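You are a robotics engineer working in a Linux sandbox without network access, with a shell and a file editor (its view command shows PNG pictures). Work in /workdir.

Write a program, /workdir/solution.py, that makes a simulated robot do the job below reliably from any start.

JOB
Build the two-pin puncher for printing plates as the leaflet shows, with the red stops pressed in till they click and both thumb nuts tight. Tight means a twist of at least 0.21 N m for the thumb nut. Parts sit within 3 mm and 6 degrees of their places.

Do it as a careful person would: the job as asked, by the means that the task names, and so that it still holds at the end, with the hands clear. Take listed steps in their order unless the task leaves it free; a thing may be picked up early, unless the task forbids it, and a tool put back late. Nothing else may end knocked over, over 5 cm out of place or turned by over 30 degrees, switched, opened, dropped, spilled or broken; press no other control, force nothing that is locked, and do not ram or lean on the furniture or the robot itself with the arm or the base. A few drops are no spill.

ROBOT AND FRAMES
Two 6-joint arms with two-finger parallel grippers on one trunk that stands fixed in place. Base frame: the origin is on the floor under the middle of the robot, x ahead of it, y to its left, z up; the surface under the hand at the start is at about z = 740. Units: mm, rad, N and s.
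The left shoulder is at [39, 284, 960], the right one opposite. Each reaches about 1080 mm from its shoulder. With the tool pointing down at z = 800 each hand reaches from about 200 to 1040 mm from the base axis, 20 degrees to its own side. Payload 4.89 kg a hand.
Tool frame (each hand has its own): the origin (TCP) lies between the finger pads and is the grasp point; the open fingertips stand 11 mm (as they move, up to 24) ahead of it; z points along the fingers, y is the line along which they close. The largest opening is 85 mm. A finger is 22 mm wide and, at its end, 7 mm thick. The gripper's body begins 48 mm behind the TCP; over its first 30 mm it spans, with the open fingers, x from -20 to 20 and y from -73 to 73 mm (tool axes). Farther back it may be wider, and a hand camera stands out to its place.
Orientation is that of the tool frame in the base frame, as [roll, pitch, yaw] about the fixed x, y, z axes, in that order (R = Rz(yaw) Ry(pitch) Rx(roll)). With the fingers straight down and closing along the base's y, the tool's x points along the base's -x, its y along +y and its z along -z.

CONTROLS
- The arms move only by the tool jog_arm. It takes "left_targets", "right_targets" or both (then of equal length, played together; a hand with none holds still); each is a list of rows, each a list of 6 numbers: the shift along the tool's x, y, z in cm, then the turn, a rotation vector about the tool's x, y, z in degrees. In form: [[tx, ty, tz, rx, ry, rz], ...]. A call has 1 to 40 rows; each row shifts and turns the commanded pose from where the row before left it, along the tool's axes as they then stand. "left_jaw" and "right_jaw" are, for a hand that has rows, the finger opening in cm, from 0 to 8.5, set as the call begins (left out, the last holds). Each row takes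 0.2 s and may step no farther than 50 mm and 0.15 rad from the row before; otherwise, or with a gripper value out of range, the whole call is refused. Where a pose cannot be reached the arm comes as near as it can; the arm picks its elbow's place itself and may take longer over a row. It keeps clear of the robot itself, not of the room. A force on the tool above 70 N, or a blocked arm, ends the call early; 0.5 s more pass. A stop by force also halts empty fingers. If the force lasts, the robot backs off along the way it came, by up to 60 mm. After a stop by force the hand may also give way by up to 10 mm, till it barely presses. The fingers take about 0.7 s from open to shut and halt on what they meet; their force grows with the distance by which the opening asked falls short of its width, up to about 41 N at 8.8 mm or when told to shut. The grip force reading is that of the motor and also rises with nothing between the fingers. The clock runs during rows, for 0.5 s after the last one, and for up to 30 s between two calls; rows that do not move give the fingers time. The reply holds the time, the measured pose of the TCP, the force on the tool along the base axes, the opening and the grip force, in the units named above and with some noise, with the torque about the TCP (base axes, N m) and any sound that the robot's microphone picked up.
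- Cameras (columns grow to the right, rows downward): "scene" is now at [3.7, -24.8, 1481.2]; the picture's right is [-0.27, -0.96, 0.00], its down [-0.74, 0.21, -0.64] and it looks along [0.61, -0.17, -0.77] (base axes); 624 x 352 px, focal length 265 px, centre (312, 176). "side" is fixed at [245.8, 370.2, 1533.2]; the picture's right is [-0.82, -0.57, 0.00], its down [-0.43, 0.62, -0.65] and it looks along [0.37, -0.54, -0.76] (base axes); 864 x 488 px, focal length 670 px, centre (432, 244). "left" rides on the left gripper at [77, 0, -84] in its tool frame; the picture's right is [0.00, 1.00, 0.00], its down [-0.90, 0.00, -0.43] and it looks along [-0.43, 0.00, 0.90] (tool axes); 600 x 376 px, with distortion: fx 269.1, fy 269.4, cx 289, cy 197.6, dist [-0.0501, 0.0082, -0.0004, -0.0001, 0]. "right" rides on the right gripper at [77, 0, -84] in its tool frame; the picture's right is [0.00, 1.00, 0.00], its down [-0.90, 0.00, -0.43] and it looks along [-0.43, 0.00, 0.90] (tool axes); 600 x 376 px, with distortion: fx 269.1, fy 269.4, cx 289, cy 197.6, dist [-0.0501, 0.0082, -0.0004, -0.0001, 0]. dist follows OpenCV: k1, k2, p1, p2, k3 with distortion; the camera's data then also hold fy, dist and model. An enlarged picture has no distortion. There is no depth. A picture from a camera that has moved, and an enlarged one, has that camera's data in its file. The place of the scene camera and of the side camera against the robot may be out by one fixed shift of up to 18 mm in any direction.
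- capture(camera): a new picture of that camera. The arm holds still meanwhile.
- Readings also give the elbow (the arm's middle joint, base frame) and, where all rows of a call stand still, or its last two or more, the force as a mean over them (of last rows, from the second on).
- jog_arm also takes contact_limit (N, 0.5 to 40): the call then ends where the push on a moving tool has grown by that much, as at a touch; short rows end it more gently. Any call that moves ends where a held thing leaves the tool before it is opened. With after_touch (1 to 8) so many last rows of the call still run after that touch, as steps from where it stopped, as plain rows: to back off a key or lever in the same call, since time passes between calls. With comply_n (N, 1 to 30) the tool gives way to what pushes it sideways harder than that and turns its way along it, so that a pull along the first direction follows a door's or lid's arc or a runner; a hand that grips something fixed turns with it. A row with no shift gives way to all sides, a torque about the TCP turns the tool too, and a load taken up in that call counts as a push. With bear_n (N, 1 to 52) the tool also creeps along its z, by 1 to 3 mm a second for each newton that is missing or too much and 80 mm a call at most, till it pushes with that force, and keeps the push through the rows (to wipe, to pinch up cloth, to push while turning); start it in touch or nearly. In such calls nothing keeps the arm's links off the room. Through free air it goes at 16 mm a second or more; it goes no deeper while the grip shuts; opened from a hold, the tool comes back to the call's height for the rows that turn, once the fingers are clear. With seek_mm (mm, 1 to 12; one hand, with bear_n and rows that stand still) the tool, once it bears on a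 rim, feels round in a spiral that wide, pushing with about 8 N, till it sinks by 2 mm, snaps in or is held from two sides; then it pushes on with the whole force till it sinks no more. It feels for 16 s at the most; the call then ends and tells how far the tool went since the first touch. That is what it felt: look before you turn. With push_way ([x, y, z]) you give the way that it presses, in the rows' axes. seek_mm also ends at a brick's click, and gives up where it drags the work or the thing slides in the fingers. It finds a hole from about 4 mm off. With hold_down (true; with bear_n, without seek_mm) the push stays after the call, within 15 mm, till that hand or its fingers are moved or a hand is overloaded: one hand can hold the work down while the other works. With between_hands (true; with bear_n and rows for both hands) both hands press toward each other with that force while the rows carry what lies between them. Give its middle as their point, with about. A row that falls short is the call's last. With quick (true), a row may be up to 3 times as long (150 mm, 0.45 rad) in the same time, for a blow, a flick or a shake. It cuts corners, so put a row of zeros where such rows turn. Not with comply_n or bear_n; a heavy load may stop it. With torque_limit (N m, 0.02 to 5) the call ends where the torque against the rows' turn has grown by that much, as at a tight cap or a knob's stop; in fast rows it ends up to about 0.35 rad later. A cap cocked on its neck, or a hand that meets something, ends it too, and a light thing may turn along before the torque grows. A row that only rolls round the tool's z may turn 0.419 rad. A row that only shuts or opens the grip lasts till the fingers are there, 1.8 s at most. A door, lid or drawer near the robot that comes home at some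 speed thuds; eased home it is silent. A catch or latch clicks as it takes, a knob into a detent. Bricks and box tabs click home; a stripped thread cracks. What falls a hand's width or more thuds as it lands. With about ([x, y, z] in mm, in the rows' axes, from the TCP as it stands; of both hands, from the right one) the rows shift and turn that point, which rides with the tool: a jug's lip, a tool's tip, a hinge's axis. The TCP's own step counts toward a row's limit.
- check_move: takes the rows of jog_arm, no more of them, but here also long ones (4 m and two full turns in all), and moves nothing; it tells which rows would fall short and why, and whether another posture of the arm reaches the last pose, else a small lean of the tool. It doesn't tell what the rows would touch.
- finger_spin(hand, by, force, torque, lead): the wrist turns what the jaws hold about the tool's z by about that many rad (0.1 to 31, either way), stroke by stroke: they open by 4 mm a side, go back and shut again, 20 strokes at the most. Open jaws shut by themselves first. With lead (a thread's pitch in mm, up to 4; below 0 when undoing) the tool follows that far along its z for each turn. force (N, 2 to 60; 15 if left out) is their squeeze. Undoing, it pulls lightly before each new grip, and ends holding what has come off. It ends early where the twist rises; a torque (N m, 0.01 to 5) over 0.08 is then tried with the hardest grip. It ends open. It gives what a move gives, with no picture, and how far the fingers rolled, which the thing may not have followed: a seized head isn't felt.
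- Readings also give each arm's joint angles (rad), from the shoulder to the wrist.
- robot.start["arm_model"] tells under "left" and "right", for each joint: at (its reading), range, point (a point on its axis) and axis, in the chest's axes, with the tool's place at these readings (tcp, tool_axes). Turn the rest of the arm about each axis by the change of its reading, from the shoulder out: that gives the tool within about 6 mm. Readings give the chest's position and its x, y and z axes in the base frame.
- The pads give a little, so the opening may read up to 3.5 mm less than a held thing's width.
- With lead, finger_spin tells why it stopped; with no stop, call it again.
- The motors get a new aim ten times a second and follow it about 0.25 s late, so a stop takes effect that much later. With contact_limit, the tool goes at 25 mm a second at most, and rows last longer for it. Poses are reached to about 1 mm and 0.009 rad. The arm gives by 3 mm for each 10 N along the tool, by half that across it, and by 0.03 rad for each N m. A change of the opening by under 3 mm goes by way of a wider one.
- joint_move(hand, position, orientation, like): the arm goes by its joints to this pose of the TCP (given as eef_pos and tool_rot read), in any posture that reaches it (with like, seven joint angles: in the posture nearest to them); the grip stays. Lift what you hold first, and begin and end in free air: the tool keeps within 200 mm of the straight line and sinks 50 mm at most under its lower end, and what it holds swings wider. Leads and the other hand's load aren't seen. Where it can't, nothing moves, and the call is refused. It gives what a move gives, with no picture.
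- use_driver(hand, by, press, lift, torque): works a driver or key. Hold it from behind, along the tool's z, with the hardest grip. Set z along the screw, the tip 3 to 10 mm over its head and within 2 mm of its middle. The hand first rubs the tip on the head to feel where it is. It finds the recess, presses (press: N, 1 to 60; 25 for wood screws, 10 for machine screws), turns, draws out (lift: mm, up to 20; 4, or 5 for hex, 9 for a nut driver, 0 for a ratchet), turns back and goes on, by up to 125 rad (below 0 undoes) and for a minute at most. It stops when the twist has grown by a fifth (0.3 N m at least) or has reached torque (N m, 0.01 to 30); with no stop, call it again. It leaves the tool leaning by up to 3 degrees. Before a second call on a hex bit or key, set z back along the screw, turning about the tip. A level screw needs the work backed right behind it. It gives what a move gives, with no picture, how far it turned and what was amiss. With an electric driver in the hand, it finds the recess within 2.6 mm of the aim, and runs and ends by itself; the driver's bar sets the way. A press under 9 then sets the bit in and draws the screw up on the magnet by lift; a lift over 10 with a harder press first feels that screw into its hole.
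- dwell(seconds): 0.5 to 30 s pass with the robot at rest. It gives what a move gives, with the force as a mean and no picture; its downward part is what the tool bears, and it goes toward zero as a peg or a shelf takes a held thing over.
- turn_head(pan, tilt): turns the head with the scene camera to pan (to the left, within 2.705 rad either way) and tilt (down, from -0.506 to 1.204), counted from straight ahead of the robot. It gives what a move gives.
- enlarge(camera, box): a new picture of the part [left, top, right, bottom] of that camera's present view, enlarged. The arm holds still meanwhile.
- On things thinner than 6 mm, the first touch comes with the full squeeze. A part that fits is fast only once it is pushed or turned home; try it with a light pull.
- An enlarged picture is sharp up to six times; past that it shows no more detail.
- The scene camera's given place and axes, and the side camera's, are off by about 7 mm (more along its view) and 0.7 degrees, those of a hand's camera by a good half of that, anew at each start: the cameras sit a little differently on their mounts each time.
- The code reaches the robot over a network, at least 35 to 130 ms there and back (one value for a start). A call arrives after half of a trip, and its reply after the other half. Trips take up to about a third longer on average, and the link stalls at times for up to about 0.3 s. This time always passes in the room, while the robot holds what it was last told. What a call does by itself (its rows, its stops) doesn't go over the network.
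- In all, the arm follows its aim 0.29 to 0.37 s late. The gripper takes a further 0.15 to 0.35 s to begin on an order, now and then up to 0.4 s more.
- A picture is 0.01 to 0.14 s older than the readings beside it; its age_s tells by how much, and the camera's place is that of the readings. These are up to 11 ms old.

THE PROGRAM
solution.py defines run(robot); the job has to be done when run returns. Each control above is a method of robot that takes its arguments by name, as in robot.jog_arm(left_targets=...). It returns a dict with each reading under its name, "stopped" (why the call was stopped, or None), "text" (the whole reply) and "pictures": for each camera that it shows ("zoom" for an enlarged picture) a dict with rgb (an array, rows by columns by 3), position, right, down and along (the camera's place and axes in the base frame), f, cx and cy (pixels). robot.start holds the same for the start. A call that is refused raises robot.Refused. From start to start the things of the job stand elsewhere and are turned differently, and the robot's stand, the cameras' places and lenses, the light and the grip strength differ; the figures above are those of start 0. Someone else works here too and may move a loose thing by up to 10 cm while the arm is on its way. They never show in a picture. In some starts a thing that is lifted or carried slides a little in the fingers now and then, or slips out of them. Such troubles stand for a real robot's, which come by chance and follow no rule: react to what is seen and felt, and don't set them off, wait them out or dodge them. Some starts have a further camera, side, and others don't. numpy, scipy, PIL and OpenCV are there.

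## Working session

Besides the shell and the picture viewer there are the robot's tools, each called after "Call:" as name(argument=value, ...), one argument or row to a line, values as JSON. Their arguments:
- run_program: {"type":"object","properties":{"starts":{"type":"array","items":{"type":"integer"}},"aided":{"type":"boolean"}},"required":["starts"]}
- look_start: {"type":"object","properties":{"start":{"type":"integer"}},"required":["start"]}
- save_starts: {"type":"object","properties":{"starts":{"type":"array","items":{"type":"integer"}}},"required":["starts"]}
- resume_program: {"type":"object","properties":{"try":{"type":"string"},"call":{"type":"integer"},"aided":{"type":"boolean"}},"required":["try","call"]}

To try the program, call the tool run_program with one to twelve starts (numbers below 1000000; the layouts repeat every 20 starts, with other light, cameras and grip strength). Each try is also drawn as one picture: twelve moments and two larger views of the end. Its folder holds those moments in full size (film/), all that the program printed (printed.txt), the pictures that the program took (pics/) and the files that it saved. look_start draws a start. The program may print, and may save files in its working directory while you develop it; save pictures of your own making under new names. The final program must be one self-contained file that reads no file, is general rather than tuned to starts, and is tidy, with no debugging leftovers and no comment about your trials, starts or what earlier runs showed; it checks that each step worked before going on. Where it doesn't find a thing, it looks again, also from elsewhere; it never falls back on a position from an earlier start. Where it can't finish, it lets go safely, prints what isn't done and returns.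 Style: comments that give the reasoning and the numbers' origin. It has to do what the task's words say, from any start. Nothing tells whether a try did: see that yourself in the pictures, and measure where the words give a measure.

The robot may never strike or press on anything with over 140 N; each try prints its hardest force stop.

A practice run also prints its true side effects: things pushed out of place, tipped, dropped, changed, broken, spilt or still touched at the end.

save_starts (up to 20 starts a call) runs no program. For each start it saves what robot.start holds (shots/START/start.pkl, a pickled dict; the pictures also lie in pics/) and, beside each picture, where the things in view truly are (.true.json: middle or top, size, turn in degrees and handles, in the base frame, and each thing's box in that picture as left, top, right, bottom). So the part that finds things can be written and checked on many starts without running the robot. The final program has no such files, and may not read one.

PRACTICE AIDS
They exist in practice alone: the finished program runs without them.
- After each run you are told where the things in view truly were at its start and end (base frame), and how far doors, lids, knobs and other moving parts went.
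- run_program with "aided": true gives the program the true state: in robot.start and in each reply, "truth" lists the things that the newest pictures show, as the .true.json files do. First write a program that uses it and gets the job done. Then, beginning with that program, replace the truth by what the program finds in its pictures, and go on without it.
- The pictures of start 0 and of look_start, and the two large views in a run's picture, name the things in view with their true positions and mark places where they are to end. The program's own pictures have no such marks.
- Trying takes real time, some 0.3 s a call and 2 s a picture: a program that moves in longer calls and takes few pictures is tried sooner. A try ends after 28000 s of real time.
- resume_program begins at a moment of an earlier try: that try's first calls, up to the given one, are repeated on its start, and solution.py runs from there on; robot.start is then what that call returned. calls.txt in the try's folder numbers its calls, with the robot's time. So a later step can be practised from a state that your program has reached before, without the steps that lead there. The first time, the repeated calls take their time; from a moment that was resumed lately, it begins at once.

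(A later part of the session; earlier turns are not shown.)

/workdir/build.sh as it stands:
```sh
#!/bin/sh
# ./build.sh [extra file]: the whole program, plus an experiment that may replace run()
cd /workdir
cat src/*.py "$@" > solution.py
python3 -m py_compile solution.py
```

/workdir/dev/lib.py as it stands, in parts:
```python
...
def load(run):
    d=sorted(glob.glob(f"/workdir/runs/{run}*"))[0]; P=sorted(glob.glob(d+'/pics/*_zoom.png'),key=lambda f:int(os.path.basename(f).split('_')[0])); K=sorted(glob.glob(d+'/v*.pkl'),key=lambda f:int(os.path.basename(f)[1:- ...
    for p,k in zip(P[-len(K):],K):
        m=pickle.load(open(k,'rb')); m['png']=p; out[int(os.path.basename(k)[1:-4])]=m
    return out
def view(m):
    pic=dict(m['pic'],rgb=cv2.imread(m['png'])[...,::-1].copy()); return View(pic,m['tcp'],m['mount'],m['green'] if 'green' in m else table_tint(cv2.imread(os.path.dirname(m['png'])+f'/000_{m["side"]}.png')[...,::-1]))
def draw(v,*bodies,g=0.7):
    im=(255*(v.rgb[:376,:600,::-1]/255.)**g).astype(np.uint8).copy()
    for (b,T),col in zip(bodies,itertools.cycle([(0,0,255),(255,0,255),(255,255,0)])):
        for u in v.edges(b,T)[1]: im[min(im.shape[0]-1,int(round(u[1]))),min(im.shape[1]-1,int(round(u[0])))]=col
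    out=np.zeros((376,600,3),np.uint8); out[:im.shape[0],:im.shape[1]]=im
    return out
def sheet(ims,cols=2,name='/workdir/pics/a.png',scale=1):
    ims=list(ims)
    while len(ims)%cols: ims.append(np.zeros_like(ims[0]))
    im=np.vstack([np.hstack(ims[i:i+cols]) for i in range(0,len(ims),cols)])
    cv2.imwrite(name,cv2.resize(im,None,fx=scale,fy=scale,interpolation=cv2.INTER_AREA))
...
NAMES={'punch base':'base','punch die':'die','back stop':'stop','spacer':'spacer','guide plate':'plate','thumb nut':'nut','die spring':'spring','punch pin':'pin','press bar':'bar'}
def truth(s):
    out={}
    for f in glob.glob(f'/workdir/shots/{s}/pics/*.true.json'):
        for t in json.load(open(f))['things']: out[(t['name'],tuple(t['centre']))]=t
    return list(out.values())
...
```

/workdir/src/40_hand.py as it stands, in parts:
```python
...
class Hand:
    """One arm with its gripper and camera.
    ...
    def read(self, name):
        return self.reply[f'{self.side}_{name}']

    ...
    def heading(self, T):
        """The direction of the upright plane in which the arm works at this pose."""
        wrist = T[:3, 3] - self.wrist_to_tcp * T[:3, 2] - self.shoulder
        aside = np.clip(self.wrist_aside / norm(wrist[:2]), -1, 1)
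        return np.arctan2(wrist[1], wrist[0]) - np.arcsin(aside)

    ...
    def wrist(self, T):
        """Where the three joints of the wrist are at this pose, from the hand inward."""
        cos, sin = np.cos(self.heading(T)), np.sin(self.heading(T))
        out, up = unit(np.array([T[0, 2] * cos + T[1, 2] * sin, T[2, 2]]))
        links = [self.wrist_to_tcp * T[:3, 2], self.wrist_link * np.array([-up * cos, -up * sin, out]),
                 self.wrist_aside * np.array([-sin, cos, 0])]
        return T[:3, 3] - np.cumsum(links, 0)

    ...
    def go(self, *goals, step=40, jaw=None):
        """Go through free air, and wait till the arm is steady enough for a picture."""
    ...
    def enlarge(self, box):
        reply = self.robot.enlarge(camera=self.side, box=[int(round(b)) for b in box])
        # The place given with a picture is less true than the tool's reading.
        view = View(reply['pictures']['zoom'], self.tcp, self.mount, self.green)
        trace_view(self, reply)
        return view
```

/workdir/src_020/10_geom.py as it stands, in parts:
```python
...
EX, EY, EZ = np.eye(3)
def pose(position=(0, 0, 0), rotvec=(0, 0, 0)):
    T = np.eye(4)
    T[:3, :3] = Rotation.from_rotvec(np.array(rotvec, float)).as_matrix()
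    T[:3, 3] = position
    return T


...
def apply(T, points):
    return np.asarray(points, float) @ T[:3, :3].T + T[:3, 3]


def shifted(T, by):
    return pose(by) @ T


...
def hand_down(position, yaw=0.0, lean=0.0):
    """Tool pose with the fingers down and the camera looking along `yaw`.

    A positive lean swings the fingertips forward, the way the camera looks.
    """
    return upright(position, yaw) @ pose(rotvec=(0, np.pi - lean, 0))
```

```bash
cd /workdir && awk '/^  #224 /,/^  #236 /' runs/021_start14/trace.txt | cut -c1-260; grep -n "FOUND" runs/021_start14/trace.txt | head -3 | cut -c1-500; grep -n "TRUTH" runs/021_start14/trace.txt | cut -c1-250 | head; awk '/^  #15[0-9] /,/^  #164 /' runs/021_start14/trace.txt | cut -c1-220
```

```text
  #224 pic
EXAMINE die [712.  -26.  750.6] (array([714.9, -25.2, 750. ]), 90) [(157, np.float64(0.75), np.float32(0.97), 90)]
FOUND [('guide plate', 768, -235), ('press bar', 875, -484), ('spring', 584, -110), ('spring', 742, -42), ('spacer', 706, 156), ('spacer', 886, 84), ('thumb nut', 718, -426), ('thumb nut', 576, 24), ('pin', 506, 76), ('pin', 700, 96), ('red stop', 817, 91), ('
===== die right cost 381 lean 60 way 0 None w20 twists [1.13 1.04] [717.01 -35.6  749.99] [ 568.88 -385.69  750.  ] spare [36, 536]
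  route 12 
  #225 t522 r jog 13r jaw=3.4 -> [710.   -1.3 795.4] e[-0.1  0.   1.9] w34.4 g0 F[-0.  0.  2.] 
  #226 pic
LOOK [-0.21  0.12  0.  ] 0.2 0.73
  #227 t524 r jog 4r -> [710.7   0.9 793.4] e[0.7 2.1 3.9] w34.4 g0 F[-0. -0.  9.] 
  #228 t526 r jog 7r -> [711.6   0.8 791.9] e[1.6 2.  4.4] w34.4 g0 F[-0.  1. 13.] 
  #229 t529 r jog 10r -> [711.4   2.6 791.4] e[1.4 3.8 5.9] w34.4 g0 F[-2.  2. 28.] 
  #230 t532 r jog 11r -> [699.3  -7.4 794.8] e[-10.7  -6.2   9.3] w34.4 g0 F[-7. -2. 41.] 
MISHAP the right hand stopped 15 mm short (None)
  #231 t534 r jog 6r jaw=3 -> [700.1  -7.5 795.2] e[ 0.8 -0.1  0.4] w30.4 g0 F[-7. -2. 40.] 
  #232 t536 r jog 8r -> [704.3  -5.  819.1] e[  5.    2.4 -20.7] w30.4 g0 F[1. 0. 0.] 
  #233 t538 r jog 6r -> [699.5  -7.3 839.3] e[ 0.2  0.1 -0.5] w30.4 g0 F[0. 1. 0.] 
TROUBLE the right hand stopped 15 mm short (None)
  route 52 
  #234 t544 r jog 23r jaw=8.5 -> [ 342.3 -641.7 1072.7] e[ 2.3 -1.7 -2.3] w85.0 g0 F[ 0. -0.  0.] 
  route 9 
  #235 t547 l jog 7r jaw=8.5 -> [ 351.5  498.7 1075.1] e[ 1.5 -1.3  0.1] w84.9 g0 F[ 0.  0. -1.] 
  #236 pic
73:FOUND [('guide plate', 768, -235), ('press bar', 874, -484), ('red stop', 822, 130), ('red stop', 816, 92), ('die', 746, 58), ('die', 682, -90), ('spring', 584, -108), ('spring', 742, -40), ('spacer', 706, 156), ('spacer', 886, 84), ('thumb nut', 718, -426), ('thumb nut', 576, 24), ('pin', 506, 76), ('pin', 700, 94)]
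172:FOUND [('guide plate', 768, -235), ('press bar', 875, -484), ('die', 746, 58), ('spring', 584, -110), ('spring', 740, -42), ('spacer', 706, 156), ('spacer', 886, 84), ('thumb nut', 718, -426), ('thumb nut', 576, 22), ('pin', 506, 76), ('pin', 700, 94), ('red stop', 818, 91), ('red stop', 823, 131), ('die', 564, -235)]
309:FOUND [('guide plate', 768, -235), ('press bar', 875, -484), ('spring', 584, -110), ('spring', 742, -42), ('spacer', 706, 156), ('spacer', 886, 84), ('thumb nut', 718, -426), ('thumb nut', 576, 24), ('pin', 506, 76), ('pin', 700, 96), ('red stop', 817, 91), ('red stop', 823, 131), ('die', 713, -15)]
72:TRUTH []
143:TRUTH []
280:TRUTH [('punch die', (714.0, -25.0, 750.0), 90)]
381:TRUTH [('punch pin', (632.0, 23.0, 748.0), 91), ('punch die', (714.0, -25.0, 750.0), 90)]
571:TRUTH []
706:TRUTH [('punch pin', (632.0, 23.0, 748.0), 91), ('punch die', (569.0, -386.0, 760.0), 180)]
894:TRUTH [('punch pin', (632.0, 23.0, 748.0), 91), ('punch die', (569.0, -386.0, 760.0), 180), ('guide plate', (595.0, -303.0, 758.0), 25)]
1053:TRUTH [('punch pin', (632.0, 23.0, 748.0), 91), ('punch die', (569.0, -386.0, 760.0), 180), ('guide plate', (595.0, -303.0, 758.0), 25)]
1212:TRUTH [('punch pin', (632.0, 23.0, 748.0), 91), ('punch die', (569.0, -386.0, 760.0), 180), ('guide plate', (595.0, -303.0, 758.0), 25)]
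1371:TRUTH [('punch pin', (632.0, 23.0, 748.0), 91), ('punch die', (569.0, -386.0, 760.0), 180), ('guide plate', (595.0, -303.0, 758.0), 25)]
  #150 pic
BASE [ 0.12 -0.11  0.  ] moved 0.2 0.96
PLACED die [ 0.68  0.41 -0.97] 0.95
===== die right cost 7 lean 0 way 0 None w20 twists [-0.19  0.08] [746.  58. 740.] [ 568.88 -385.69  750.  ] spare [89, 419]
  route 32 
  #151 t333 r jog 17r jaw=3.4 -> [744.8  58.  799.6] e[-1.2  0.   2.4] w34.3 g0 F[ 0. -0.  0.] 
  #152 pic
LOOK [-0.15 -0.33  0.  ] 0.0 0.86
  #153 t334 r jog 4r -> [744.9  58.2 794.5] e[-0.9  0.5  1.3] w34.3 g0 F[ 0. -0. -0.] 
  #154 t336 r jog 6r -> [746.7  58.  791.4] e[0.9 0.3 0.2] w34.3 g0 F[1. 0. 1.] 
  #155 t338 r jog 6r -> [746.5  57.  788.9] e[ 0.7 -0.7 -0.3] w34.3 g0 F[-1. -0. -0.] 
  #156 t341 r jog 8r limit=4 -> [746.1  57.  776.4] e[ 0.3 -0.7 -0.3] w34.3 g0 F[-0.  0.  0.] 
  #157 t343 r jog 6r jaw=0 -> [746.1  57.  776.5] e[ 0.3 -0.7 -0.2] w19.5 g42 F[-0.  0.  1.] 
  #158 pic
GRIP [ 0.1  -0.88  0.  ] [ 0.38 -0.19 36.5 ] 0.86
  #159 t345 r jog 6r -> [746.   57.3 788.8] e[ 0.2 -0.4  0.1] w19.5 g42 F[0. 0. 0.] 
  route 61 [68, 68, 68, 51, 51, 51, 51, 51, 51, 51, 51, 51, 51, 51, 51, 51, 51, 51, 51, 51, 58, 71, 71, 71, 71, 71, 71, 71]
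  #160 t349 r jog 34r -> [672.  -65.  790.7] e[0. 0. 0.] w0.0 g34 F[1. 0. 1.] stopped in row 12 (right hand): the held thing left the tool; the commanded pose is now the measured one
MISHAP the die slipped out of the right hand
  #161 t351 r jog 6r jaw=3 -> [672.  -64.4 791.1] e[0.  0.6 0.4] w29.6 g0 F[-0. -0.  0.] 
  #162 t354 r jog 8r -> [672.6 -64.3 835.1] e[ 0.6  0.7 -0.6] w29.6 g0 F[-0. -0. -1.] 
TROUBLE the die slipped out of the right hand
  route 49 
  #163 t359 r jog 21r jaw=8.5 -> [ 337.6 -640.3 1074.1] e[-2.4 -0.3 -0.9] w85.1 g0 F[-1.  0.  0.] 
  route 9 
  #164 t362 l jog 7r jaw=8.5 -> [ 351.2  501.  1073.5] e[ 1.2  1.  -1.5] w84.9 g0 F[0. 0. 0.] 
```

```bash
cd /workdir && cat > /tmp/a.py <<'E'
exec(open('/workdir/dev/lib.py').read())
M=load('021_start14')
ks=[k for k in M if 630<k<654]
print(ks)
sheet([draw(view(M[k])) for k in (635,637,651,653) if k in M])
E
python3 /tmp/a.py; python3 dev/story.py 021_start3 | cut -c1-200 | tail -32; grep -n "guide plate left\|guide plate right" -A14 runs/020_start5/trace.txt | cut -c1-170 | tail -4
```

```text
[631, 633, 635, 637, 639, 641, 643, 645, 647, 649, 651, 653]
## 021_start3
#95 DROP die [-67. -8. 75.]
#95 MISHAP dropped die
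    #149 red stop [778. 220. 790.] (([774.5, 219.4, 781.]), 0) [(193, 0.98, 1.0, 1)]
    #153 red stop [774. 260. 790.] (([770.5, 259. , 781.1]), 0) [(182, 0.96, 1.0, 2)]
    #157 die [622. 72. 780.] (([624.6, 69.7, 770.6]), 0) [(282, 0.86, 0.75, 0)]
#189 DROP red stop [-161. 82. 33.]
#189 MISHAP dropped red stop
    #247 red stop [710. 136. 760.] (([711.5, 137.3, 750.2]), 0) [(240, 0.99, 1.0, 1)]
    #251 red stop [778. 220. 790.] (([774.6, 219.1, 781.2]), 0) [(202, 0.98, 1.0, 1)]
#326 DROP spacer [-127. 8. 75.]
#326 MISHAP dropped spacer
    #390 spacer [632. 132. 747.5] (([633.2, 132.9, 747.5]), 0) [(218, 0.81, 0.98, 1)]
#523 DROP spring [-14. -25. 62.]
#523 MISHAP dropped spring
    [('die spring', (575.0, -32.0, 768.0), 90), ('spacer', (637.0, 55.0, 767.0), 180)]
    #573 spring [574. -32. 770.] (([575.6, -31.4, 768.8]), 90) [(131, 0.74, 1.0, 90)]
    #573 spring right cost 135 lean 60 way 0 None w17.6
#625 DROP pin [-73. -40. 81.]
#625 MISHAP dropped pin
    #685 pin [354. 0. 776.65] (([358.4, 13.4, 748.]), 90) [(295, 0.88, 0.87, 92)]
#739 DROP press bar [30. 9. 101.]
#739 MISHAP dropped press bar
    #799 press bar [780.59 -90.75 770.75] (([770.6, -92.2, 757.4]), 73) [(343, 0.85, 1.0, 73)]
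#807 MISHAP the fingers met something at the press bar
    #867 press bar [785.04 -90.78 770.75] None [(-228, 0.33, 0.72, 76)]
    #871 press bar [774. -44. 760.] None [(-382, 0.36, 0.69, 73)]
    #875 press bar [782. -108. 760.] (([770.8, -92.3, 757.2]), 73) [(447, 0.88, 0.97, 73)]
#882 MISHAP the fingers met something at the press bar
    #943 press bar [776.78 -91.75 770.75] (([770.6, -92.3, 757.1]), 73) [(488, 0.93, 0.97, 73)]
    #965 press bar [400. 40. 760.67] (([399.8, 50.9, 757.1]), 73) [(332, 0.87, 0.91, 73)]
289-GRIP [ 0.08 -0.68  0.  ] [ 1.12 -0.14 24.28] 0.92
290-  #207 t434 l jog 6r -> [818.   72.4 775.6] e[-0.2  0.4 -0. ] w55.8 g35 F[-0.  1. -4.] 
291-  route 132 [76, 76, 68, 68, 68, 68, 58, 52, 52, 52, 62, 62, 62, 62, 62, 58, 58, 71, 71, 71, 73, 99, 99, 99, 99, 99, 99, 99, 99, 99, 99]
292-  #208 t444 l jog 40r -> [540.3 165.2 837. ] e[-0.1 -1.1 -0.2] w55.8 g35 F[ 0.  0. -4.] 
```

View /workdir/pics/a.png

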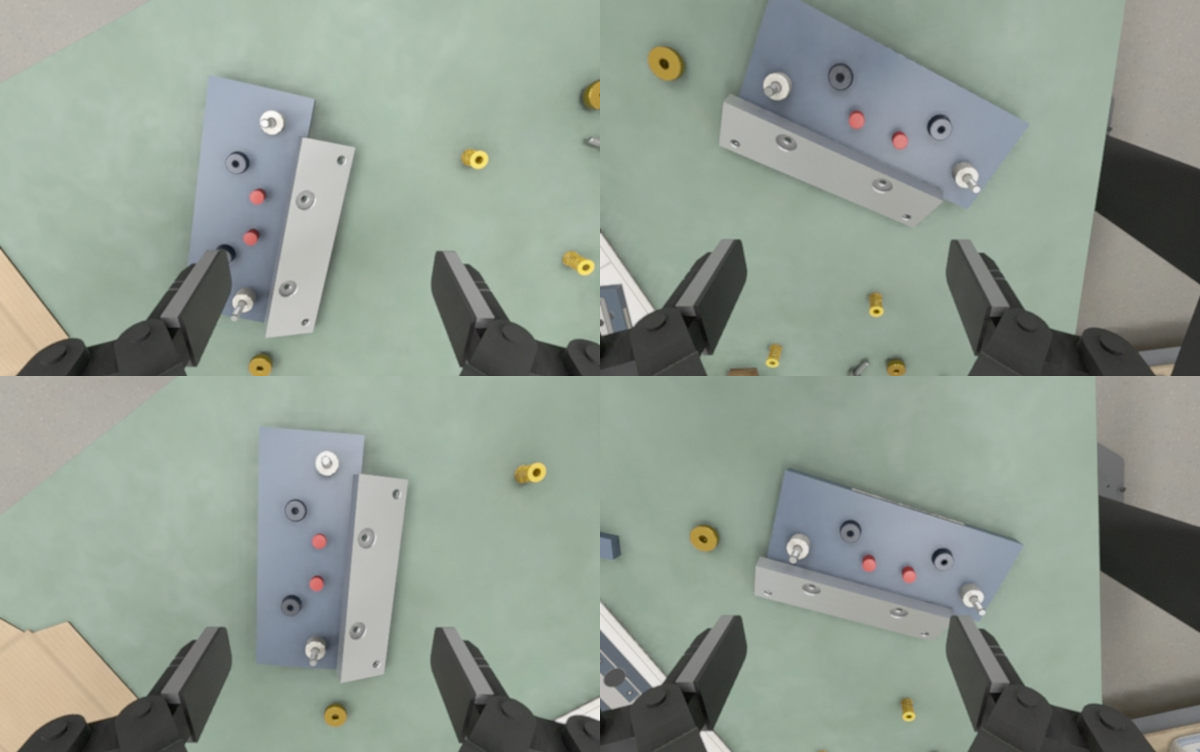

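```bash
cd /workdir && awk '/^  #799 /,/^  #809 /' runs/021_start3/trace.txt | grep -v FOUND | cut -c1-220;  awk '/^  #875 /,/^  #883 /' runs/021_start3/trace.txt | grep -v FOUND| cut -c1-220; awk '/^  #943 /,/^  #985 /' runs/021_start3/trace.txt | grep -v "FOUND\|pic"| cut -c1-200
```

```text
  #799 pic
EXAMINE press bar [780.59 -90.75 770.75] (array([770.6, -92.2, 757.4]), 73) [(343, np.float64(0.85), np.float32(1.0), 73)]
  route 45 
  #800 t1943 r jog 21r jaw=8.5 -> [ 344.5 -644.9 1076.2] e[ 4.5 -4.9  1.2] w85.3 g0 F[0. 1. 0.] 
===== press bar left cost 55 lean 49 way 0 None w40 twists [-2.38  0.58] [788.15 -89.92 751.97] [607.94 -40.05 819.4 ] spare [159, 280]
  route 58 
  #801 t1952 l jog 40r jaw=5.4 -> [711.6 -28.  842.1] e[ 0.5  0.3 -0.4] w54.5 g0 F[0. 0. 0.] 
  #802 t1954 l jog 9r jaw=5.4 -> [748.  -94.6 816.4] e[-0.2  0.5 -0.4] w54.5 g0 F[-0.  0.  0.] 
  #803 pic
LOOK [-0.47  0.05  0.  ] 0.1 0.68
  #804 t1956 l jog 4r -> [748.1 -94.7 812.4] e[ 0.4  0.3 -0.4] w54.5 g0 F[-1.  0.  1.] 
  #805 t1958 l jog 5r -> [747.8 -94.9 811.5] e[0.1 0.1 0.7] w54.5 g0 F[-0.  0. -0.] 
  #806 t1960 l jog 6r -> [747.7 -94.8 808.4] e[-0.   0.2 -0.4] w54.5 g0 F[ 0. -0.  0.] 
  #807 t1964 l jog 21r limit=4 -> [752.5 -98.  798.7] e[0. 0. 0.] w54.5 g0 F[ 0.  0. -0.] hardest press of base, trunk or arm so far: 78 N | stops so far: 1 | stopped in row 16 (left hand): the arm was blocked (forearm o
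MISHAP the fingers met something at the press bar
  #808 t1966 l jog 6r jaw=5 -> [752.9 -97.4 797.1] e[ 0.4  0.6 -1.6] w50.2 g0 F[-1.  0. -0.] hardest press of base, trunk or arm so far: 78 N | stops so far: 1
  #809 t1968 l jog 8r -> [752.4 -97.5 840.9] e[-0.1  0.5 -2.8] w50.2 g0 F[ 1.  0. -1.] hardest press of base, trunk or arm so far: 78 N | stops so far: 1
  #875 pic
EXAMINE press bar [ 782. -108.  760.] (array([770.8, -92.3, 757.2]), 73) [(447, np.float64(0.88), np.float32(0.97), 73)]
  route 43 
  #876 t2141 r jog 20r jaw=8.5 -> [ 344.3 -641.1 1075.5] e[ 4.3 -1.1  0.5] w85.3 g0 F[-1.  1. -0.] hardest press of base, trunk or arm so far: 78 N | stops so far: 1
===== press bar left cost 223 lean 48 way 0 None w40 twists [-2.38 -2.7 ] [788.28 -89.99 751.67] [607.94 -40.05 819.4 ] spare [159, 103]
  route 59 
  #877 t2148 l jog 28r jaw=5.4 -> [747.7 -95.6 814.1] e[-0.7 -0.3 -2.6] w54.4 g0 F[-0. -1. -0.] hardest press of base, trunk or arm so far: 78 N | stops so far: 1
  #878 pic
LOOK [-0.65  0.19  0.  ] 0.1 0.72
  #879 t2150 l jog 4r -> [746.5 -95.5 812.2] e[-1.3 -0.3 -0.5] w54.4 g0 F[-0.  1. -1.] hardest press of base, trunk or arm so far: 78 N | stops so far: 1
  #880 t2152 l jog 5r -> [747.6 -95.8 811.3] e[-0.2 -0.6  0.6] w54.4 g0 F[-0.  0. -0.] hardest press of base, trunk or arm so far: 78 N | stops so far: 1
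  #881 t2154 l jog 6r -> [748.3 -94.8 809.1] e[0.5 0.4 0.4] w54.4 g0 F[ 0. -0. -1.] hardest press of base, trunk or arm so far: 78 N | stops so far: 1
  #882 t2158 l jog 21r limit=4 -> [749.3 -94.2 806.7] e[0. 0. 0.] w54.4 g0 F[1. 0. 0.] hardest press of base, trunk or arm so far: 79 N | stops so far: 2 | stopped in row 17 (left hand): the arm was blocked (forearm on s
MISHAP the fingers met something at the press bar
  #883 t2160 l jog 6r jaw=5 -> [749.4 -94.2 806.8] e[0.1 0.  0.1] w50.4 g0 F[ 0. -1.  0.] hardest press of base, trunk or arm so far: 79 N | stops so far: 2
EXAMINE press bar [776.78 -91.75 770.75] (array([770.6, -92.3, 757.1]), 73) [(488, np.float64(0.93), np.float32(0.97), 73)]
===== press bar right cost 254 lean 0 way 250 0 w40 twists [-0.13  0.87] [788.08 -89.98 751.6 ] [400.    69.38 751.6 ] spare [155, 358]
  route 13 
  #944 t2292 r jog 11r jaw=5.4 -> [759.1 -93.6 815.9] e[0.2 0.2 0. ] w54.5 g0 F[-0. -0. -0.] hardest press of base, trunk or arm so far: 79 N | stops so far: 2
LOOK [-0.13  0.32  0.  ] 0.0 0.79
  #946 t2294 r jog 4r -> [759.  -93.8 812. ] e[ 0.2 -0.3  0.1] w54.5 g0 F[-0.  0. -1.] hardest press of base, trunk or arm so far: 79 N | stops so far: 2
  #947 t2296 r jog 6r -> [759.  -94.7 810. ] e[ 0.2 -1.2  0.1] w54.5 g0 F[-1.  1.  0.] hardest press of base, trunk or arm so far: 79 N | stops so far: 2
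  #948 t2298 r jog 6r -> [758.  -93.6 808.1] e[-0.8 -0.1  0.2] w54.5 g0 F[0. 0. 0.] hardest press of base, trunk or arm so far: 79 N | stops so far: 2
  #949 t2302 r jog 18r limit=4 -> [758.8 -93.5 775.7] e[-0.  -0.   0.5] w54.5 g0 F[0. 1. 0.] hardest press of base, trunk or arm so far: 79 N | stops so far: 2
  #950 t2304 r jog 6r jaw=0 -> [758.7 -93.5 775.9] e[-0.1 -0.   0.7] w40.0 g44 F[-1. -1. -0.] hardest press of base, trunk or arm so far: 79 N | stops so far: 2
GRIP [0.19 0.35 0.  ] [-29.73   0.28  24.3 ] 0.65
  #952 t2307 r jog 6r -> [758.4 -94.4 787.9] e[-0.4 -0.9  0.7] w40.0 g44 F[ 1. -0. -3.] hardest press of base, trunk or arm so far: 79 N | stops so far: 2
  route 98 [50, 50, 64, 92, 118, 133, 138, 138, 138, 138, 138, 138, 138, 138, 138, 108, 78, 50, 50, 50, 50]
  #953 t2315 r jog 34r -> [400.5  40.3 788.2] e[0.1 0.6 0.3] w40.0 g44 F[-0.  0. -3.] hardest press of base, trunk or arm so far: 79 N | stops so far: 2
INHAND [0.   0.02 0.06] [-0. -0.] px 0.06 0.95
  #955 t2316 r jog 4r -> [400.6  39.2 783.2] e[ 0.2 -0.5  0.3] w40.0 g43 F[ 0.  0. -3.] hardest press of base, trunk or arm so far: 79 N | stops so far: 2
  #956 t2318 r jog 6r -> [400.6  39.1 780.2] e[ 0.2 -0.6 -0.7] w40.0 g44 F[ 0. -0. -4.] hardest press of base, trunk or arm so far: 79 N | stops so far: 2
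  #957 t2320 r jog 5r -> [400.6  39.  778.2] e[ 0.2 -0.7 -0.7] w40.0 g43 F[-0.  1. -4.] hardest press of base, trunk or arm so far: 79 N | stops so far: 2
  #958 t2322 r jog 9r limit=4 -> [400.3  39.  776. ] e[-0.1 -0.7  5.1] w40.0 g44 F[ 0. -0. -2.] hardest press of base, trunk or arm so far: 79 N | stops so far: 2 | stopped in row 6 (right hand): the 
  #959 t2324 r jog 6r jaw=5 -> [400.3  39.  776. ] e[-0.1 -0.5  0.2] w49.6 g0 F[0. 1. 1.] hardest press of base, trunk or arm so far: 79 N | stops so far: 2
  #960 t2326 r jog 11r -> [399.8  38.9 811.8] e[-0.6 -0.6  0. ] w49.6 g0 F[-0.  0.  1.] hardest press of base, trunk or arm so far: 79 N | stops so far: 2
  route 51 
  #961 t2332 r jog 22r jaw=8.5 -> [ 340.2 -640.4 1073.7] e[ 0.2 -0.4 -1.3] w85.3 g0 F[0. 1. 0.] hardest press of base, trunk or arm so far: 79 N | stops so far: 2
  route 41 
  #962 t2337 l jog 19r jaw=8.5 -> [439.4  35.9 921.8] e[ 3.3 -0.5 -2. ] w85.2 g0 F[1. 1. 0.] hardest press of base, trunk or arm so far: 79 N | stops so far: 2
  route 14 
  #964 t2341 l jog 16r jaw=8.5 -> [367.2  -5.1 916.6] e[-0.6  0.3 -0.5] w85.2 g0 F[-0.  0.  1.] hardest press of base, trunk or arm so far: 79 N | stops so far: 2
EXAMINE press bar [400.    40.   760.67] (array([399.8,  50.9, 757.1]), 73) [(332, np.float64(0.87), np.float32(0.91), 73)]
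===== press bar left cost 153 lean 49 way 0 None w40 twists [-0.73  0.59] [399.72  68.62 751.64] [607.94 -40.05 819.4 ] spare [239, 279]
  route 20 
  #966 t2359 l jog 18r jaw=5.4 -> [399.8  28.7 817.5] e[-0.1  0.4  1. ] w54.5 g0 F[-0.  1.  0.] hardest press of base, trunk or arm so far: 79 N | stops so far: 2
LOOK [ 0.61 -0.29  0.  ] 0.1 0.68
  #968 t2361 l jog 4r -> [400.1  27.6 812.5] e[-0.5 -0.4  0. ] w54.5 g0 F[-0.  1. -1.] hardest press of base, trunk or arm so far: 79 N | stops so far: 2
  #969 t2363 l jog 6r -> [400.   28.7 810.5] e[-0.6  0.7  0. ] w54.5 g0 F[ 0. -0. -1.] hardest press of base, trunk or arm so far: 79 N | stops so far: 2
  #970 t2365 l jog 6r -> [401.   27.6 807.6] e[ 0.4 -0.4 -0.9] w54.5 g0 F[-0. -1.  0.] hardest press of base, trunk or arm so far: 79 N | stops so far: 2
  #971 t2369 l jog 20r limit=4 -> [400.4  28.2 770.4] e[-0.2  0.2  0.1] w54.5 g0 F[ 0. -0. -0.] hardest press of base, trunk or arm so far: 79 N | stops so far: 2
  #972 t2372 l jog 6r jaw=0 -> [400.2  28.1 770.5] e[-0.4  0.1  0.2] w40.0 g44 F[ 0. -0. -0.] hardest press of base, trunk or arm so far: 79 N | stops so far: 2
GRIP [-0.31 -0.2   0.  ] [12.33  0.11 42.49] 0.85
  #974 t2374 l jog 6r -> [400.4  28.1 782.5] e[-0.2  0.1  0.2] w40.0 g44 F[ 0. -0. -3.] hardest press of base, trunk or arm so far: 79 N | stops so far: 2
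  route 62 [48, 50, 53, 55, 57, 58, 60, 65, 81, 92, 110, 140, 148, 148, 148, 147]
  #975 t2380 l jog 23r -> [602.  -39.5 882.2] e[ 0.3  0.6 -2. ] w40.0 g44 F[ 0.  1. -3.] hardest press of base, trunk or arm so far: 79 N | stops so far: 2
INHAND [-0.01  0.07 -0.01] [0. 0.] px 0.09 0.93
  #977 t2382 l jog 4r -> [602.2 -39.1 877.8] e[ 0.5  1.  -1.4] w40.0 g44 F[ 1.  0. -3.] hardest press of base, trunk or arm so far: 79 N | stops so far: 2
  #978 t2383 l jog 5r -> [601.4 -40.4 877. ] e[-0.3 -0.3 -0.2] w40.0 g44 F[-0. -1. -4.] hardest press of base, trunk or arm so far: 79 N | stops so far: 2
  #979 t2385 l jog 5r -> [601.7 -40.4 874.8] e[ 0.  -0.3 -0.4] w40.0 g44 F[-0.  1. -2.] hardest press of base, trunk or arm so far: 79 N | stops so far: 2
  #980 t2388 l jog 18r limit=4 -> [601.6 -40.6 864.4] e[-0.1 -0.5  6.2] w40.0 g44 F[ 0.  0. -2.] hardest press of base, trunk or arm so far: 79 N | stops so far: 2 | stopped in row 14 (left hand): the
DEPTH [ 0.39 -0.15  1.19] 
  #981 t2390 l jog 6r jaw=5 -> [601.6 -40.6 864.4] e[-0.1 -0.5  0.2] w49.9 g0 F[-1. -1.  0.] hardest press of base, trunk or arm so far: 79 N | stops so far: 2
  #982 t2393 l jog 9r -> [602.3 -39.2 891.5] e[0.6 0.9 1. ] w49.9 g0 F[0. 0. 0.] hardest press of base, trunk or arm so far: 79 N | stops so far: 2
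  route 10 
  #984 t2394 l jog 4r -> [602.4 -39.  896. ] e[0.6 0.9 0.1] w49.9 g0 F[-1. -0.  0.] hardest press of base, trunk or arm so far: 79 N | stops so far: 2
  #985 t2398 l jog 11r jaw=8.5 -> [620.4 -40.5 947.2] e[-0.8 -0.9 -0.3] w84.7 g0 F[ 0. -0.  0.] hardest press of base, trunk or arm so far: 79 N | stops so far: 2
```

```bash
cd /workdir && grep -h "^  #807 \|^  #882 " runs/021_start3/trace.txt | cut -c1-500; grep -h "^807\|^ *807" runs/021_start3/calls.txt | cut -c1-900; ls runs/021_start3 | grep -v pkl; cat > /tmp/a.py <<'E'
exec(open('/workdir/dev/lib.py').read())
import pickle
s=pickle.load(open('/workdir/shots/3/start.pkl','rb'))
m=s['arm_model']['left']
for k in m: print(k, np.round(m[k],3).tolist())
print([(t['name'],t['centre'],t['size']) for t in truth(3) if t['name'] not in NAMES])
E
python3 /tmp/a.py
```

```text
  #807 t1964 l jog 21r limit=4 -> [752.5 -98.  798.7] e[0. 0. 0.] w54.5 g0 F[ 0.  0. -0.] hardest press of base, trunk or arm so far: 78 N | stops so far: 1 | stopped in row 16 (left hand): the arm was blocked (forearm on something outside); the commanded pose is now the measured one
  #882 t2158 l jog 21r limit=4 -> [749.3 -94.2 806.7] e[0. 0. 0.] w54.4 g0 F[1. 0. 0.] hardest press of base, trunk or arm so far: 79 N | stops so far: 2 | stopped in row 17 (left hand): the arm was blocked (forearm on something outside); the commanded pose is now the measured one
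807 1641.5 s jog_arm
calls.txt
film
film.png
pics
printed.txt
solution.py
trace.txt
at [0.024, 0.258, 0.0, 1.524, 1.782, 1.571, 0.024]
range [[-2.967, 2.967], [-1.658, 1.955], [0.0, 0.0], [0.035, 2.862], [-1.152, 4.765], [-2.967, 2.967], [-3.054, 3.054]]
point [[60.0, 420.0, 0.0], [56.6, 282.0, 0.0], [56.6, 282.0, 0.0], [168.2, 410.4, 410.9], [551.4, 401.0, 328.9], [548.3, 274.0, 328.9], [648.3, 271.6, 228.9]]
axis [[0.0, 0.0, -1.0], [0.024, 1.0, 0.0], [0.0, 0.0, 0.0], [0.024, 1.0, 0.0], [-0.024, -1.0, 0.0], [1.0, -0.024, 0.0], [0.0, 0.0, 1.0]]Traceback (most recent call last):
  File "/tmp/a.py", line 5, in <module>
    for k in m: print(k, np.round(m[k],3).tolist())
                         ~~~~~~~~^^^^^^^^
    return _wrapfunc(a, 'round', decimals=decimals, out=out)
    return _wrapit(obj, method, *args, **kwds)
    result = getattr(arr, method)(*args, **kwds)
numpy._core._exceptions._UFuncOutputCastingError: Cannot cast ufunc 'multiply' output from dtype('float64') to dtype('bool') with casting rule 'same_kind'
```

```bash
cd /workdir && cat > /tmp/a.py <<'E'
exec(open('/workdir/dev/lib.py').read())
import pickle,types
s=pickle.load(open('/workdir/shots/3/start.pkl','rb'))
print([(t['name'],t['centre'],t['size']) for t in truth(3) if t['name'] not in NAMES])
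h=Hand(types.SimpleNamespace(start=s),'left')
print(h.shoulder,h.stretch,h.wrist_aside,h.wrist_link,h.wrist_to_tcp)
for k,p in ((803,(752.5,-98,798.7)),(878,(749.3,-94.2,806.7))):
    T=pickle.load(open(f'/workdir/runs/021_start3/v{k}.pkl','rb'))['tcp']; T[:3,3]=p
    print(T[:3,2],np.degrees(h.heading(T)),h.wrist(T))
E
python3 /tmp/a.py; tail -5 runs/021_start3/printed.txt
```

```text
[('red roller', [680.0, 360.0, 767.0], [222.0, 36.0, 36.0])]
[ 60.  420.2 960.1] 816.9528537041307 -134.04167999999999 100.02856 242.00023999999996
[ 0.74  0.1  -0.66] -36.25314450752244 [[ 572.59 -121.91  958.78]
 [ 510.15  -76.12  895.44]
 [ 589.42   31.97  895.44]]
[ 0.74  0.1  -0.67] -36.04472572581169 [[ 570.74 -117.26  968.41]
 [ 507.86  -71.5   905.5 ]
 [ 586.73   36.88  905.5 ]]
Looking again: dropped pin
Looking again: dropped press bar
Looking again: the fingers met something at the press bar
Looking again: the fingers met something at the press bar
The puncher is built.
```

```bash
cd /workdir && ls runs/021_start3/film; cat runs/021_start3/printed.txt | head -20; ls shots/3/pics; python3 - <<'E'
import cv2,glob
ims=[cv2.imread(f) for f in sorted(glob.glob('/workdir/shots/3/pics/*side.png')+glob.glob('/workdir/shots/3/pics/*scene.png'))]
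print([i.shape for i in ims])
import numpy as np
cv2.imwrite('/workdir/pics/a.png',np.hstack([cv2.resize(i,(780,440)) for i in ims]))
E
```

```text
00_0s.png
01_51s.png
02_103s.png
03_195s.png
04_333s.png
05_515s.png
06_745s.png
07_920s.png
08_1251s.png
09_1657s.png
10_2041s.png
11_2405s.png
Looking again: dropped die
Looking again: dropped red stop
Looking again: dropped spacer
Looking again: dropped spring
Looking again: dropped pin
Looking again: dropped press bar
Looking again: the fingers met something at the press bar
Looking again: the fingers met something at the press bar
The puncher is built.
000_left.json
000_left.png
000_left.true.json
000_right.json
000_right.png
000_right.true.json
000_scene.json
000_scene.png
000_scene.true.json
000_side.json
000_side.png
000_side.true.json
[(352, 624, 3), (488, 864, 3)]
```

View /workdir/pics/a.png

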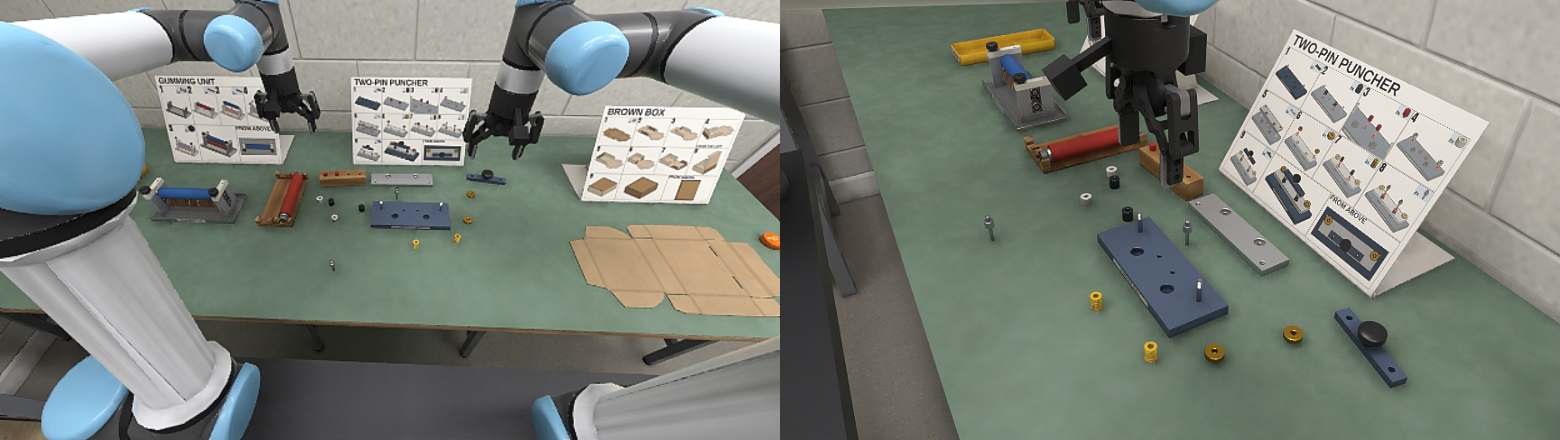

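```bash
cd /workdir && sed -n '800,812p;876,884p' runs/021_start3/calls.txt; python3 - <<'E'
import cv2,glob
import numpy as np
ims=[cv2.imread(f'/workdir/runs/021_start3/film/{f}') for f in ('09_1657s.png','10_2041s.png')]
print([i.shape for i in ims])
cv2.imwrite('/workdir/pics/a.png',np.hstack([cv2.resize(i,(780,int(780*i.shape[0]/i.shape[1]))) for i in ims]))
E
```

```text
800 1625.5 s enlarge
801 1626.9 s check_move
802 1630.1 s jog_arm
803 1630.2 s enlarge
804 1631.3 s check_move
805 1636.1 s jog_arm
806 1636.7 s check_move
807 1641.5 s jog_arm
808 1641.6 s enlarge
809 1641.7 s check_move
810 1645.7 s jog_arm
811 1645.7 s enlarge
812 1646.5 s check_move
876 1778.7 s enlarge
877 1780.3 s check_move
878 1785.3 s jog_arm
879 1785.4 s check_move
880 1785.8 s check_move
881 1790.6 s jog_arm
882 1790.7 s enlarge
883 1792.5 s jog_arm
884 1794.1 s jog_arm
[(400, 640, 3), (400, 640, 3)]
```

```bash
cd /workdir && grep -n " 196[0-9]\.\| 195[0-9]\." runs/021_start3/calls.txt | head -12; cat > dev/m11.py <<'E'

def fk(robot,hand):
    m=robot.start['arm_model'][hand.side]; q=np.array(hand.read('joint angles'))-m['at']; T=pose(robot.start['chest position']); out=[]
    for p,a,d in zip(m['point'],m['axis'],q):
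        out.append(apply(T,p)); T=T@pose(p)@pose(rotvec=d*np.array(a))@pose(-np.array(p))
    return np.round(out[3:])
def run(robot):
    h=Hand(robot,'left')
    T=pickle.load(open('/workdir/runs/021_start3/v878.pkl','rb'))['tcp']
    r=Hand(robot,'right'); r.go(hand_down((340,-640,1075)))
    h.go(shifted(T,260*EZ)); h.go(shifted(T,10*EZ))
    print(h.read('joint angles'),h.read('elbow'),fk(robot,h).tolist(),np.round(h.wrist(h.tcp)).tolist())
    robot.turn_head(pan=0,tilt=0.8)
    robot.capture(camera='scene'); robot.capture(camera='side')
E
./build.sh dev/m11.py
```

```text
970:970 1952.1 s jog_arm
971:971 1954.5 s jog_arm
972:972 1954.5 s enlarge
973:973 1956.3 s jog_arm
974:974 1958.0 s jog_arm
975:975 1959.8 s jog_arm
976:976 1963.5 s jog_arm
977:977 1965.6 s jog_arm
978:978 1967.8 s jog_arm
979:979 1968.1 s check_move
```

Call:
run_program(
  starts=[3],
  aided=true,
)

```text
start 3: the program ran to its end; ended at 14 s after 6 calls; force stops 0; side effects: none; picture: runs/022_start3/film.png
truly, at the start (base frame, mm): punch base middle [620.0, -40.0, 770.0], turned -90.0 degrees; guide plate middle [789.0, -10.0, 746.0], turned 92.0 degrees; punch die middle [669.0, 226.0, 750.0], turned 173.0 degrees; spacer middle [600.0, 203.0, 747.0], turned 41.0 degrees; die spring middle [506.0, -56.0, 752.0], turned 179.0 degrees; punch pin middle [415.0, 177.0, 766.0], turned 162.0 degrees; punch die middle [645.0, 121.0, 750.0], turned -12.0 degrees; spacer middle [682.0, 267.0, 747.0], turned 151.0 degrees; die spring middle [532.0, -182.0, 752.0], turned 96.0 degrees; punch pin middle [701.0, 6.0, 766.0], turned 136.0 degrees; press bar middle [806.0, -315.0, 760.0], turned 81.0 degrees; back stop middle [770.0, 259.0, 780.0], turned 96.0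 degrees; thumb nut middle [724.0, -249.0, 747.0], turned -157.0 degrees; back stop middle [774.0, 219.0, 780.0], turned 96.0 degrees; thumb nut middle [608.0, -224.0, 747.0], turned 144.0 degrees; red roller middle [680.0, 360.0, 767.0], turned 0.0 degrees
truly, at the end (base frame, mm): punch base middle [620.0, -40.0, 770.0], turned -90.0 degrees; guide plate middle [789.0, -10.0, 746.0], turned 92.0 degrees; punch die middle [669.0, 226.0, 750.0], turned 173.0 degrees; spacer middle [600.0, 203.0, 747.0], turned 41.0 degrees; die spring middle [506.0, -56.0, 752.0], turned 179.0 degrees; punch die middle [645.0, 121.0, 750.0], turned -12.0 degrees; spacer middle [682.0, 267.0, 747.0], turned 151.0 degrees; die spring middle [532.0, -182.0, 752.0], turned 96.0 degrees; punch pin middle [701.0, 6.0, 766.0], turned 136.0 degrees; press bar middle [806.0, -315.0, 760.0], turned 81.0 degrees; back stop middle [770.0, 259.0, 780.0], turned 96.0 degrees; thumb nut middle [724.0, -249.0, 747.0], turned -157.0 degrees; back stop middle [774.0, 219.0, 780.0], turned 96.0 degrees; thumb nut middle [608.0, -224.0, 747.0], turned 144.0 degrees; punch leaflet middle [974.0, -32.0, 873.0], turned -89.0 degrees; pin block middle [777.0, 199.0, 759.0], turned -84.0 degrees
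truly, parts that move: brown box left lid wing turns from 90 (shut) to 0 (open) degrees: 0 at the start, 0 to 0 on the way, 0 at the end
[0.632, 1.011, 0.0, 1.292, 2.983, 2.11, -2.574] [348.6, 201.2, 1187.5] [[346.0, 202.0, 1186.0], [582.0, 30.0, 924.0], [507.0, -73.0, 924.0], [643.0, -109.0, 920.0]] [[569.0, -119.0, 986.0], [506.0, -73.0, 923.0], [586.0, 35.0, 923.0]]
```

```bash
cd /workdir && ls runs/022_start3/pics; python3 - <<'E'
import cv2,glob
import numpy as np
ims=[cv2.imread(sorted(glob.glob(f'/workdir/runs/022_start3/pics/*{c}.png'))[-1]) for c in ('side','scene')]
cv2.imwrite('/workdir/pics/a.png',np.hstack([cv2.resize(i,(780,440)) for i in ims]))
E
```

```text
000_left.json
000_left.png
000_right.json
000_right.png
000_scene.json
000_scene.png
000_side.json
000_side.png
006_scene.json
006_scene.png
007_side.json
007_side.png
```

View /workdir/pics/a.png

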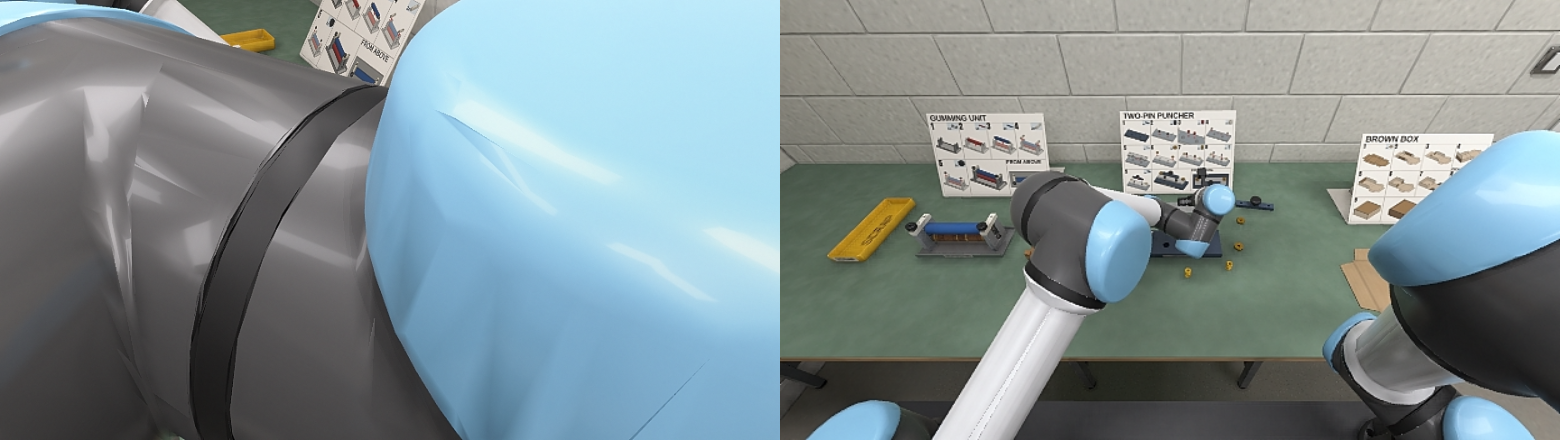

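```bash
cd /workdir && python3 - <<'E'
import pickle,numpy as np
for s in range(20):
    d=pickle.load(open(f'/workdir/shots/{s}/start.pkl','rb'))
    p=d['pictures'].get('side')
    print(s, p and (np.round(p['position']).tolist(), np.round(p['along'],2).tolist()))
E
grep -l "blocked" runs/0[12]*/trace.txt; grep -h -o "blocked ([a-z ]*)" runs/0[12]*/trace.txt | sort | uniq -c
```

```text
0 ([246.0, 370.0, 1533.0], [0.37, -0.54, -0.76])
1 ([965.0, 513.0, 1425.0], [-0.46, -0.58, -0.67])
2 ([179.0, -638.0, 1479.0], [0.42, 0.54, -0.73])
3 ([285.0, -676.0, 1400.0], [0.39, 0.69, -0.6])
4 ([824.0, 484.0, 1439.0], [-0.32, -0.67, -0.67])
5 ([234.0, 676.0, 1362.0], [0.42, -0.69, -0.59])
6 ([167.0, -896.0, 1529.0], [0.39, 0.73, -0.56])
7 ([822.0, 519.0, 1552.0], [-0.18, -0.59, -0.79])
8 ([617.0, 582.0, 1582.0], [0.12, -0.53, -0.84])
9 ([59.0, -777.0, 1382.0], [0.58, 0.61, -0.53])
10 ([837.0, 532.0, 1431.0], [-0.32, -0.63, -0.71])
11 ([287.0, 595.0, 1406.0], [0.35, -0.69, -0.64])
12 ([185.0, 841.0, 1556.0], [0.3, -0.72, -0.62])
13 ([259.0, 656.0, 1352.0], [0.41, -0.69, -0.6])
14 ([302.0, -953.0, 1369.0], [0.36, 0.79, -0.5])
15 ([207.0, -691.0, 1390.0], [0.34, 0.69, -0.64])
16 ([150.0, -736.0, 1436.0], [0.4, 0.68, -0.61])
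17 ([330.0, 280.0, 1648.0], [0.36, -0.33, -0.87])
18 ([109.0, -723.0, 1432.0], [0.47, 0.62, -0.63])
19 ([919.0, 282.0, 1686.0], [-0.29, -0.37, -0.88])
runs/021_start3/trace.txt
      2 blocked (forearm on something outside)
```

```bash
cd /workdir && cat > dev/m11.py <<'E'

def run(robot):
    r=robot.start
    def show(r): print(np.round(r['left_eef_pos'],1).tolist(), r['left_joint angles'], r['left_elbow'], r['stopped'])
    show(r)
    R=Rotation.from_euler('xyz',r['left_tool_rot']).as_matrix(); d=R.T@(-EZ)
    robot.turn_head(pan=-0.05,tilt=0.8)
    for i in range(8):
        r=robot.jog_arm(left_targets=[[*(0.1*d).tolist(),0,0,0]]*3); show(r)
        if r['stopped'] or 'hardest' in r['text']: print(r['text'][-400:]); break
    robot.capture(camera='scene'); robot.enlarge(camera='scene',box=[250,110,400,200])
    robot.jog_arm(right_targets=[[0,0,0,0,0,0]])
E
./build.sh dev/m11.py
```

```text
(no output)
```

Call:
resume_program(
  try="021_start3",
  call=975,
  aided=true,
)

```text
start 3: the program ran to its end; ended at 1752 s after 5 calls; force stops 15, the hardest at 105 N; side effects: none; picture: runs/023_start3/film.png
truly, at the start (base frame, mm): punch base middle [620.0, -40.0, 770.0], turned -90.0 degrees; guide plate middle [789.0, -10.0, 746.0], turned 92.0 degrees; punch die middle [669.0, 226.0, 750.0], turned 173.0 degrees; spacer middle [600.0, 203.0, 747.0], turned 41.0 degrees; die spring middle [506.0, -56.0, 752.0], turned 179.0 degrees; punch pin middle [415.0, 177.0, 766.0], turned 162.0 degrees; punch die middle [645.0, 121.0, 750.0], turned -12.0 degrees; spacer middle [682.0, 267.0, 747.0], turned 151.0 degrees; die spring middle [532.0, -182.0, 752.0], turned 96.0 degrees; punch pin middle [701.0, 6.0, 766.0], turned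 136.0 degrees; press bar middle [806.0, -315.0, 760.0], turned 81.0 degrees; back stop middle [770.0, 259.0, 780.0], turned 96.0 degrees; thumb nut middle [724.0, -249.0, 747.0], turned -157.0 degrees; back stop middle [774.0, 219.0, 780.0], turned 96.0 degrees; thumb nut middle [608.0, -224.0, 747.0], turned 144.0 degrees; red roller middle [680.0, 360.0, 767.0], turned 0.0 degrees
truly, at the end (base frame, mm): punch base middle [629.0, -35.0, 770.0], turned -74.0 degrees; guide plate middle [785.0, 16.0, 746.0], turned 82.0 degrees; punch die middle [653.0, 200.0, 750.0], turned 135.0 degrees; spacer middle [629.0, 106.0, 747.0], turned 43.0 degrees; die spring middle [509.0, -57.0, 752.0], turned -178.0 degrees; punch pin middle [415.0, 177.0, 766.0], turned 162.0 degrees; punch die middle [631.0, -86.0, 760.0], turned -26.0 degrees; spacer middle [672.0, -121.0, 767.0], turned -113.0 degrees; die spring middle [534.0, -202.0, 752.0], turned 93.0 degrees; punch pin middle [701.0, 6.0, 766.0], turned 136.0 degrees; press bar middle [756.0, -326.0, 760.0], turned 163.0 degrees; back stop middle [648.0, -52.0, 763.0], turned 66.0 degrees; thumb nut middle [740.0, -231.0, 747.0], turned 179.0 degrees; back stop middle [625.0, -4.0, 767.0], turned 25.0 degrees; thumb nut middle [569.0, -220.0, 747.0], turned -132.0 degrees; brown box lid flap middle [470.0, -549.0, 741.0], turned to 0.0 degrees (shut 90.0, open 0.0)
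truly, parts that move: brown box left lid wing turns from 90 (shut) to 0 (open) degrees: 0 at the start, 0 to 0 on the way, 0 at the end; brown box lid flap turns from 90 (shut) to 0 (open) degrees: 0 at the start, 0 to 0 on the way, 0 at the end
[118.5, -113.9, 841.5] [1.045, 0.379, 0.0, 2.419, 3.332, 1.22, -3.051] [131.4, 278.6, 1356.7] None
[118.4, -113.7, 838.5] [1.045, 0.389, 0.0, 2.421, 3.344, 1.22, -3.051] [133.5, 275.2, 1356.2] None
.18]
right_grip_width: 85.3
right_finger_force: 0.4
right_joint angles: [0.19, 0.321, 0.0, 2.782, 3.182, 1.3, -1.792]
right_elbow: [188.8, -388.1, 1364.7]
left joints allow a turn about the tool's z of: [0.0, -6.109]
chest position: [-0.1, 0.3, 960.1]
chest axes: [[1.0, 0.0, 0.0001], [0.0, 1.0, -0.0001], [-0.0001, 0.0001, 1.0]]
head pan, tilt: [-0.051, 0.801]
stops so far: 15, the hardest at 105 N
```

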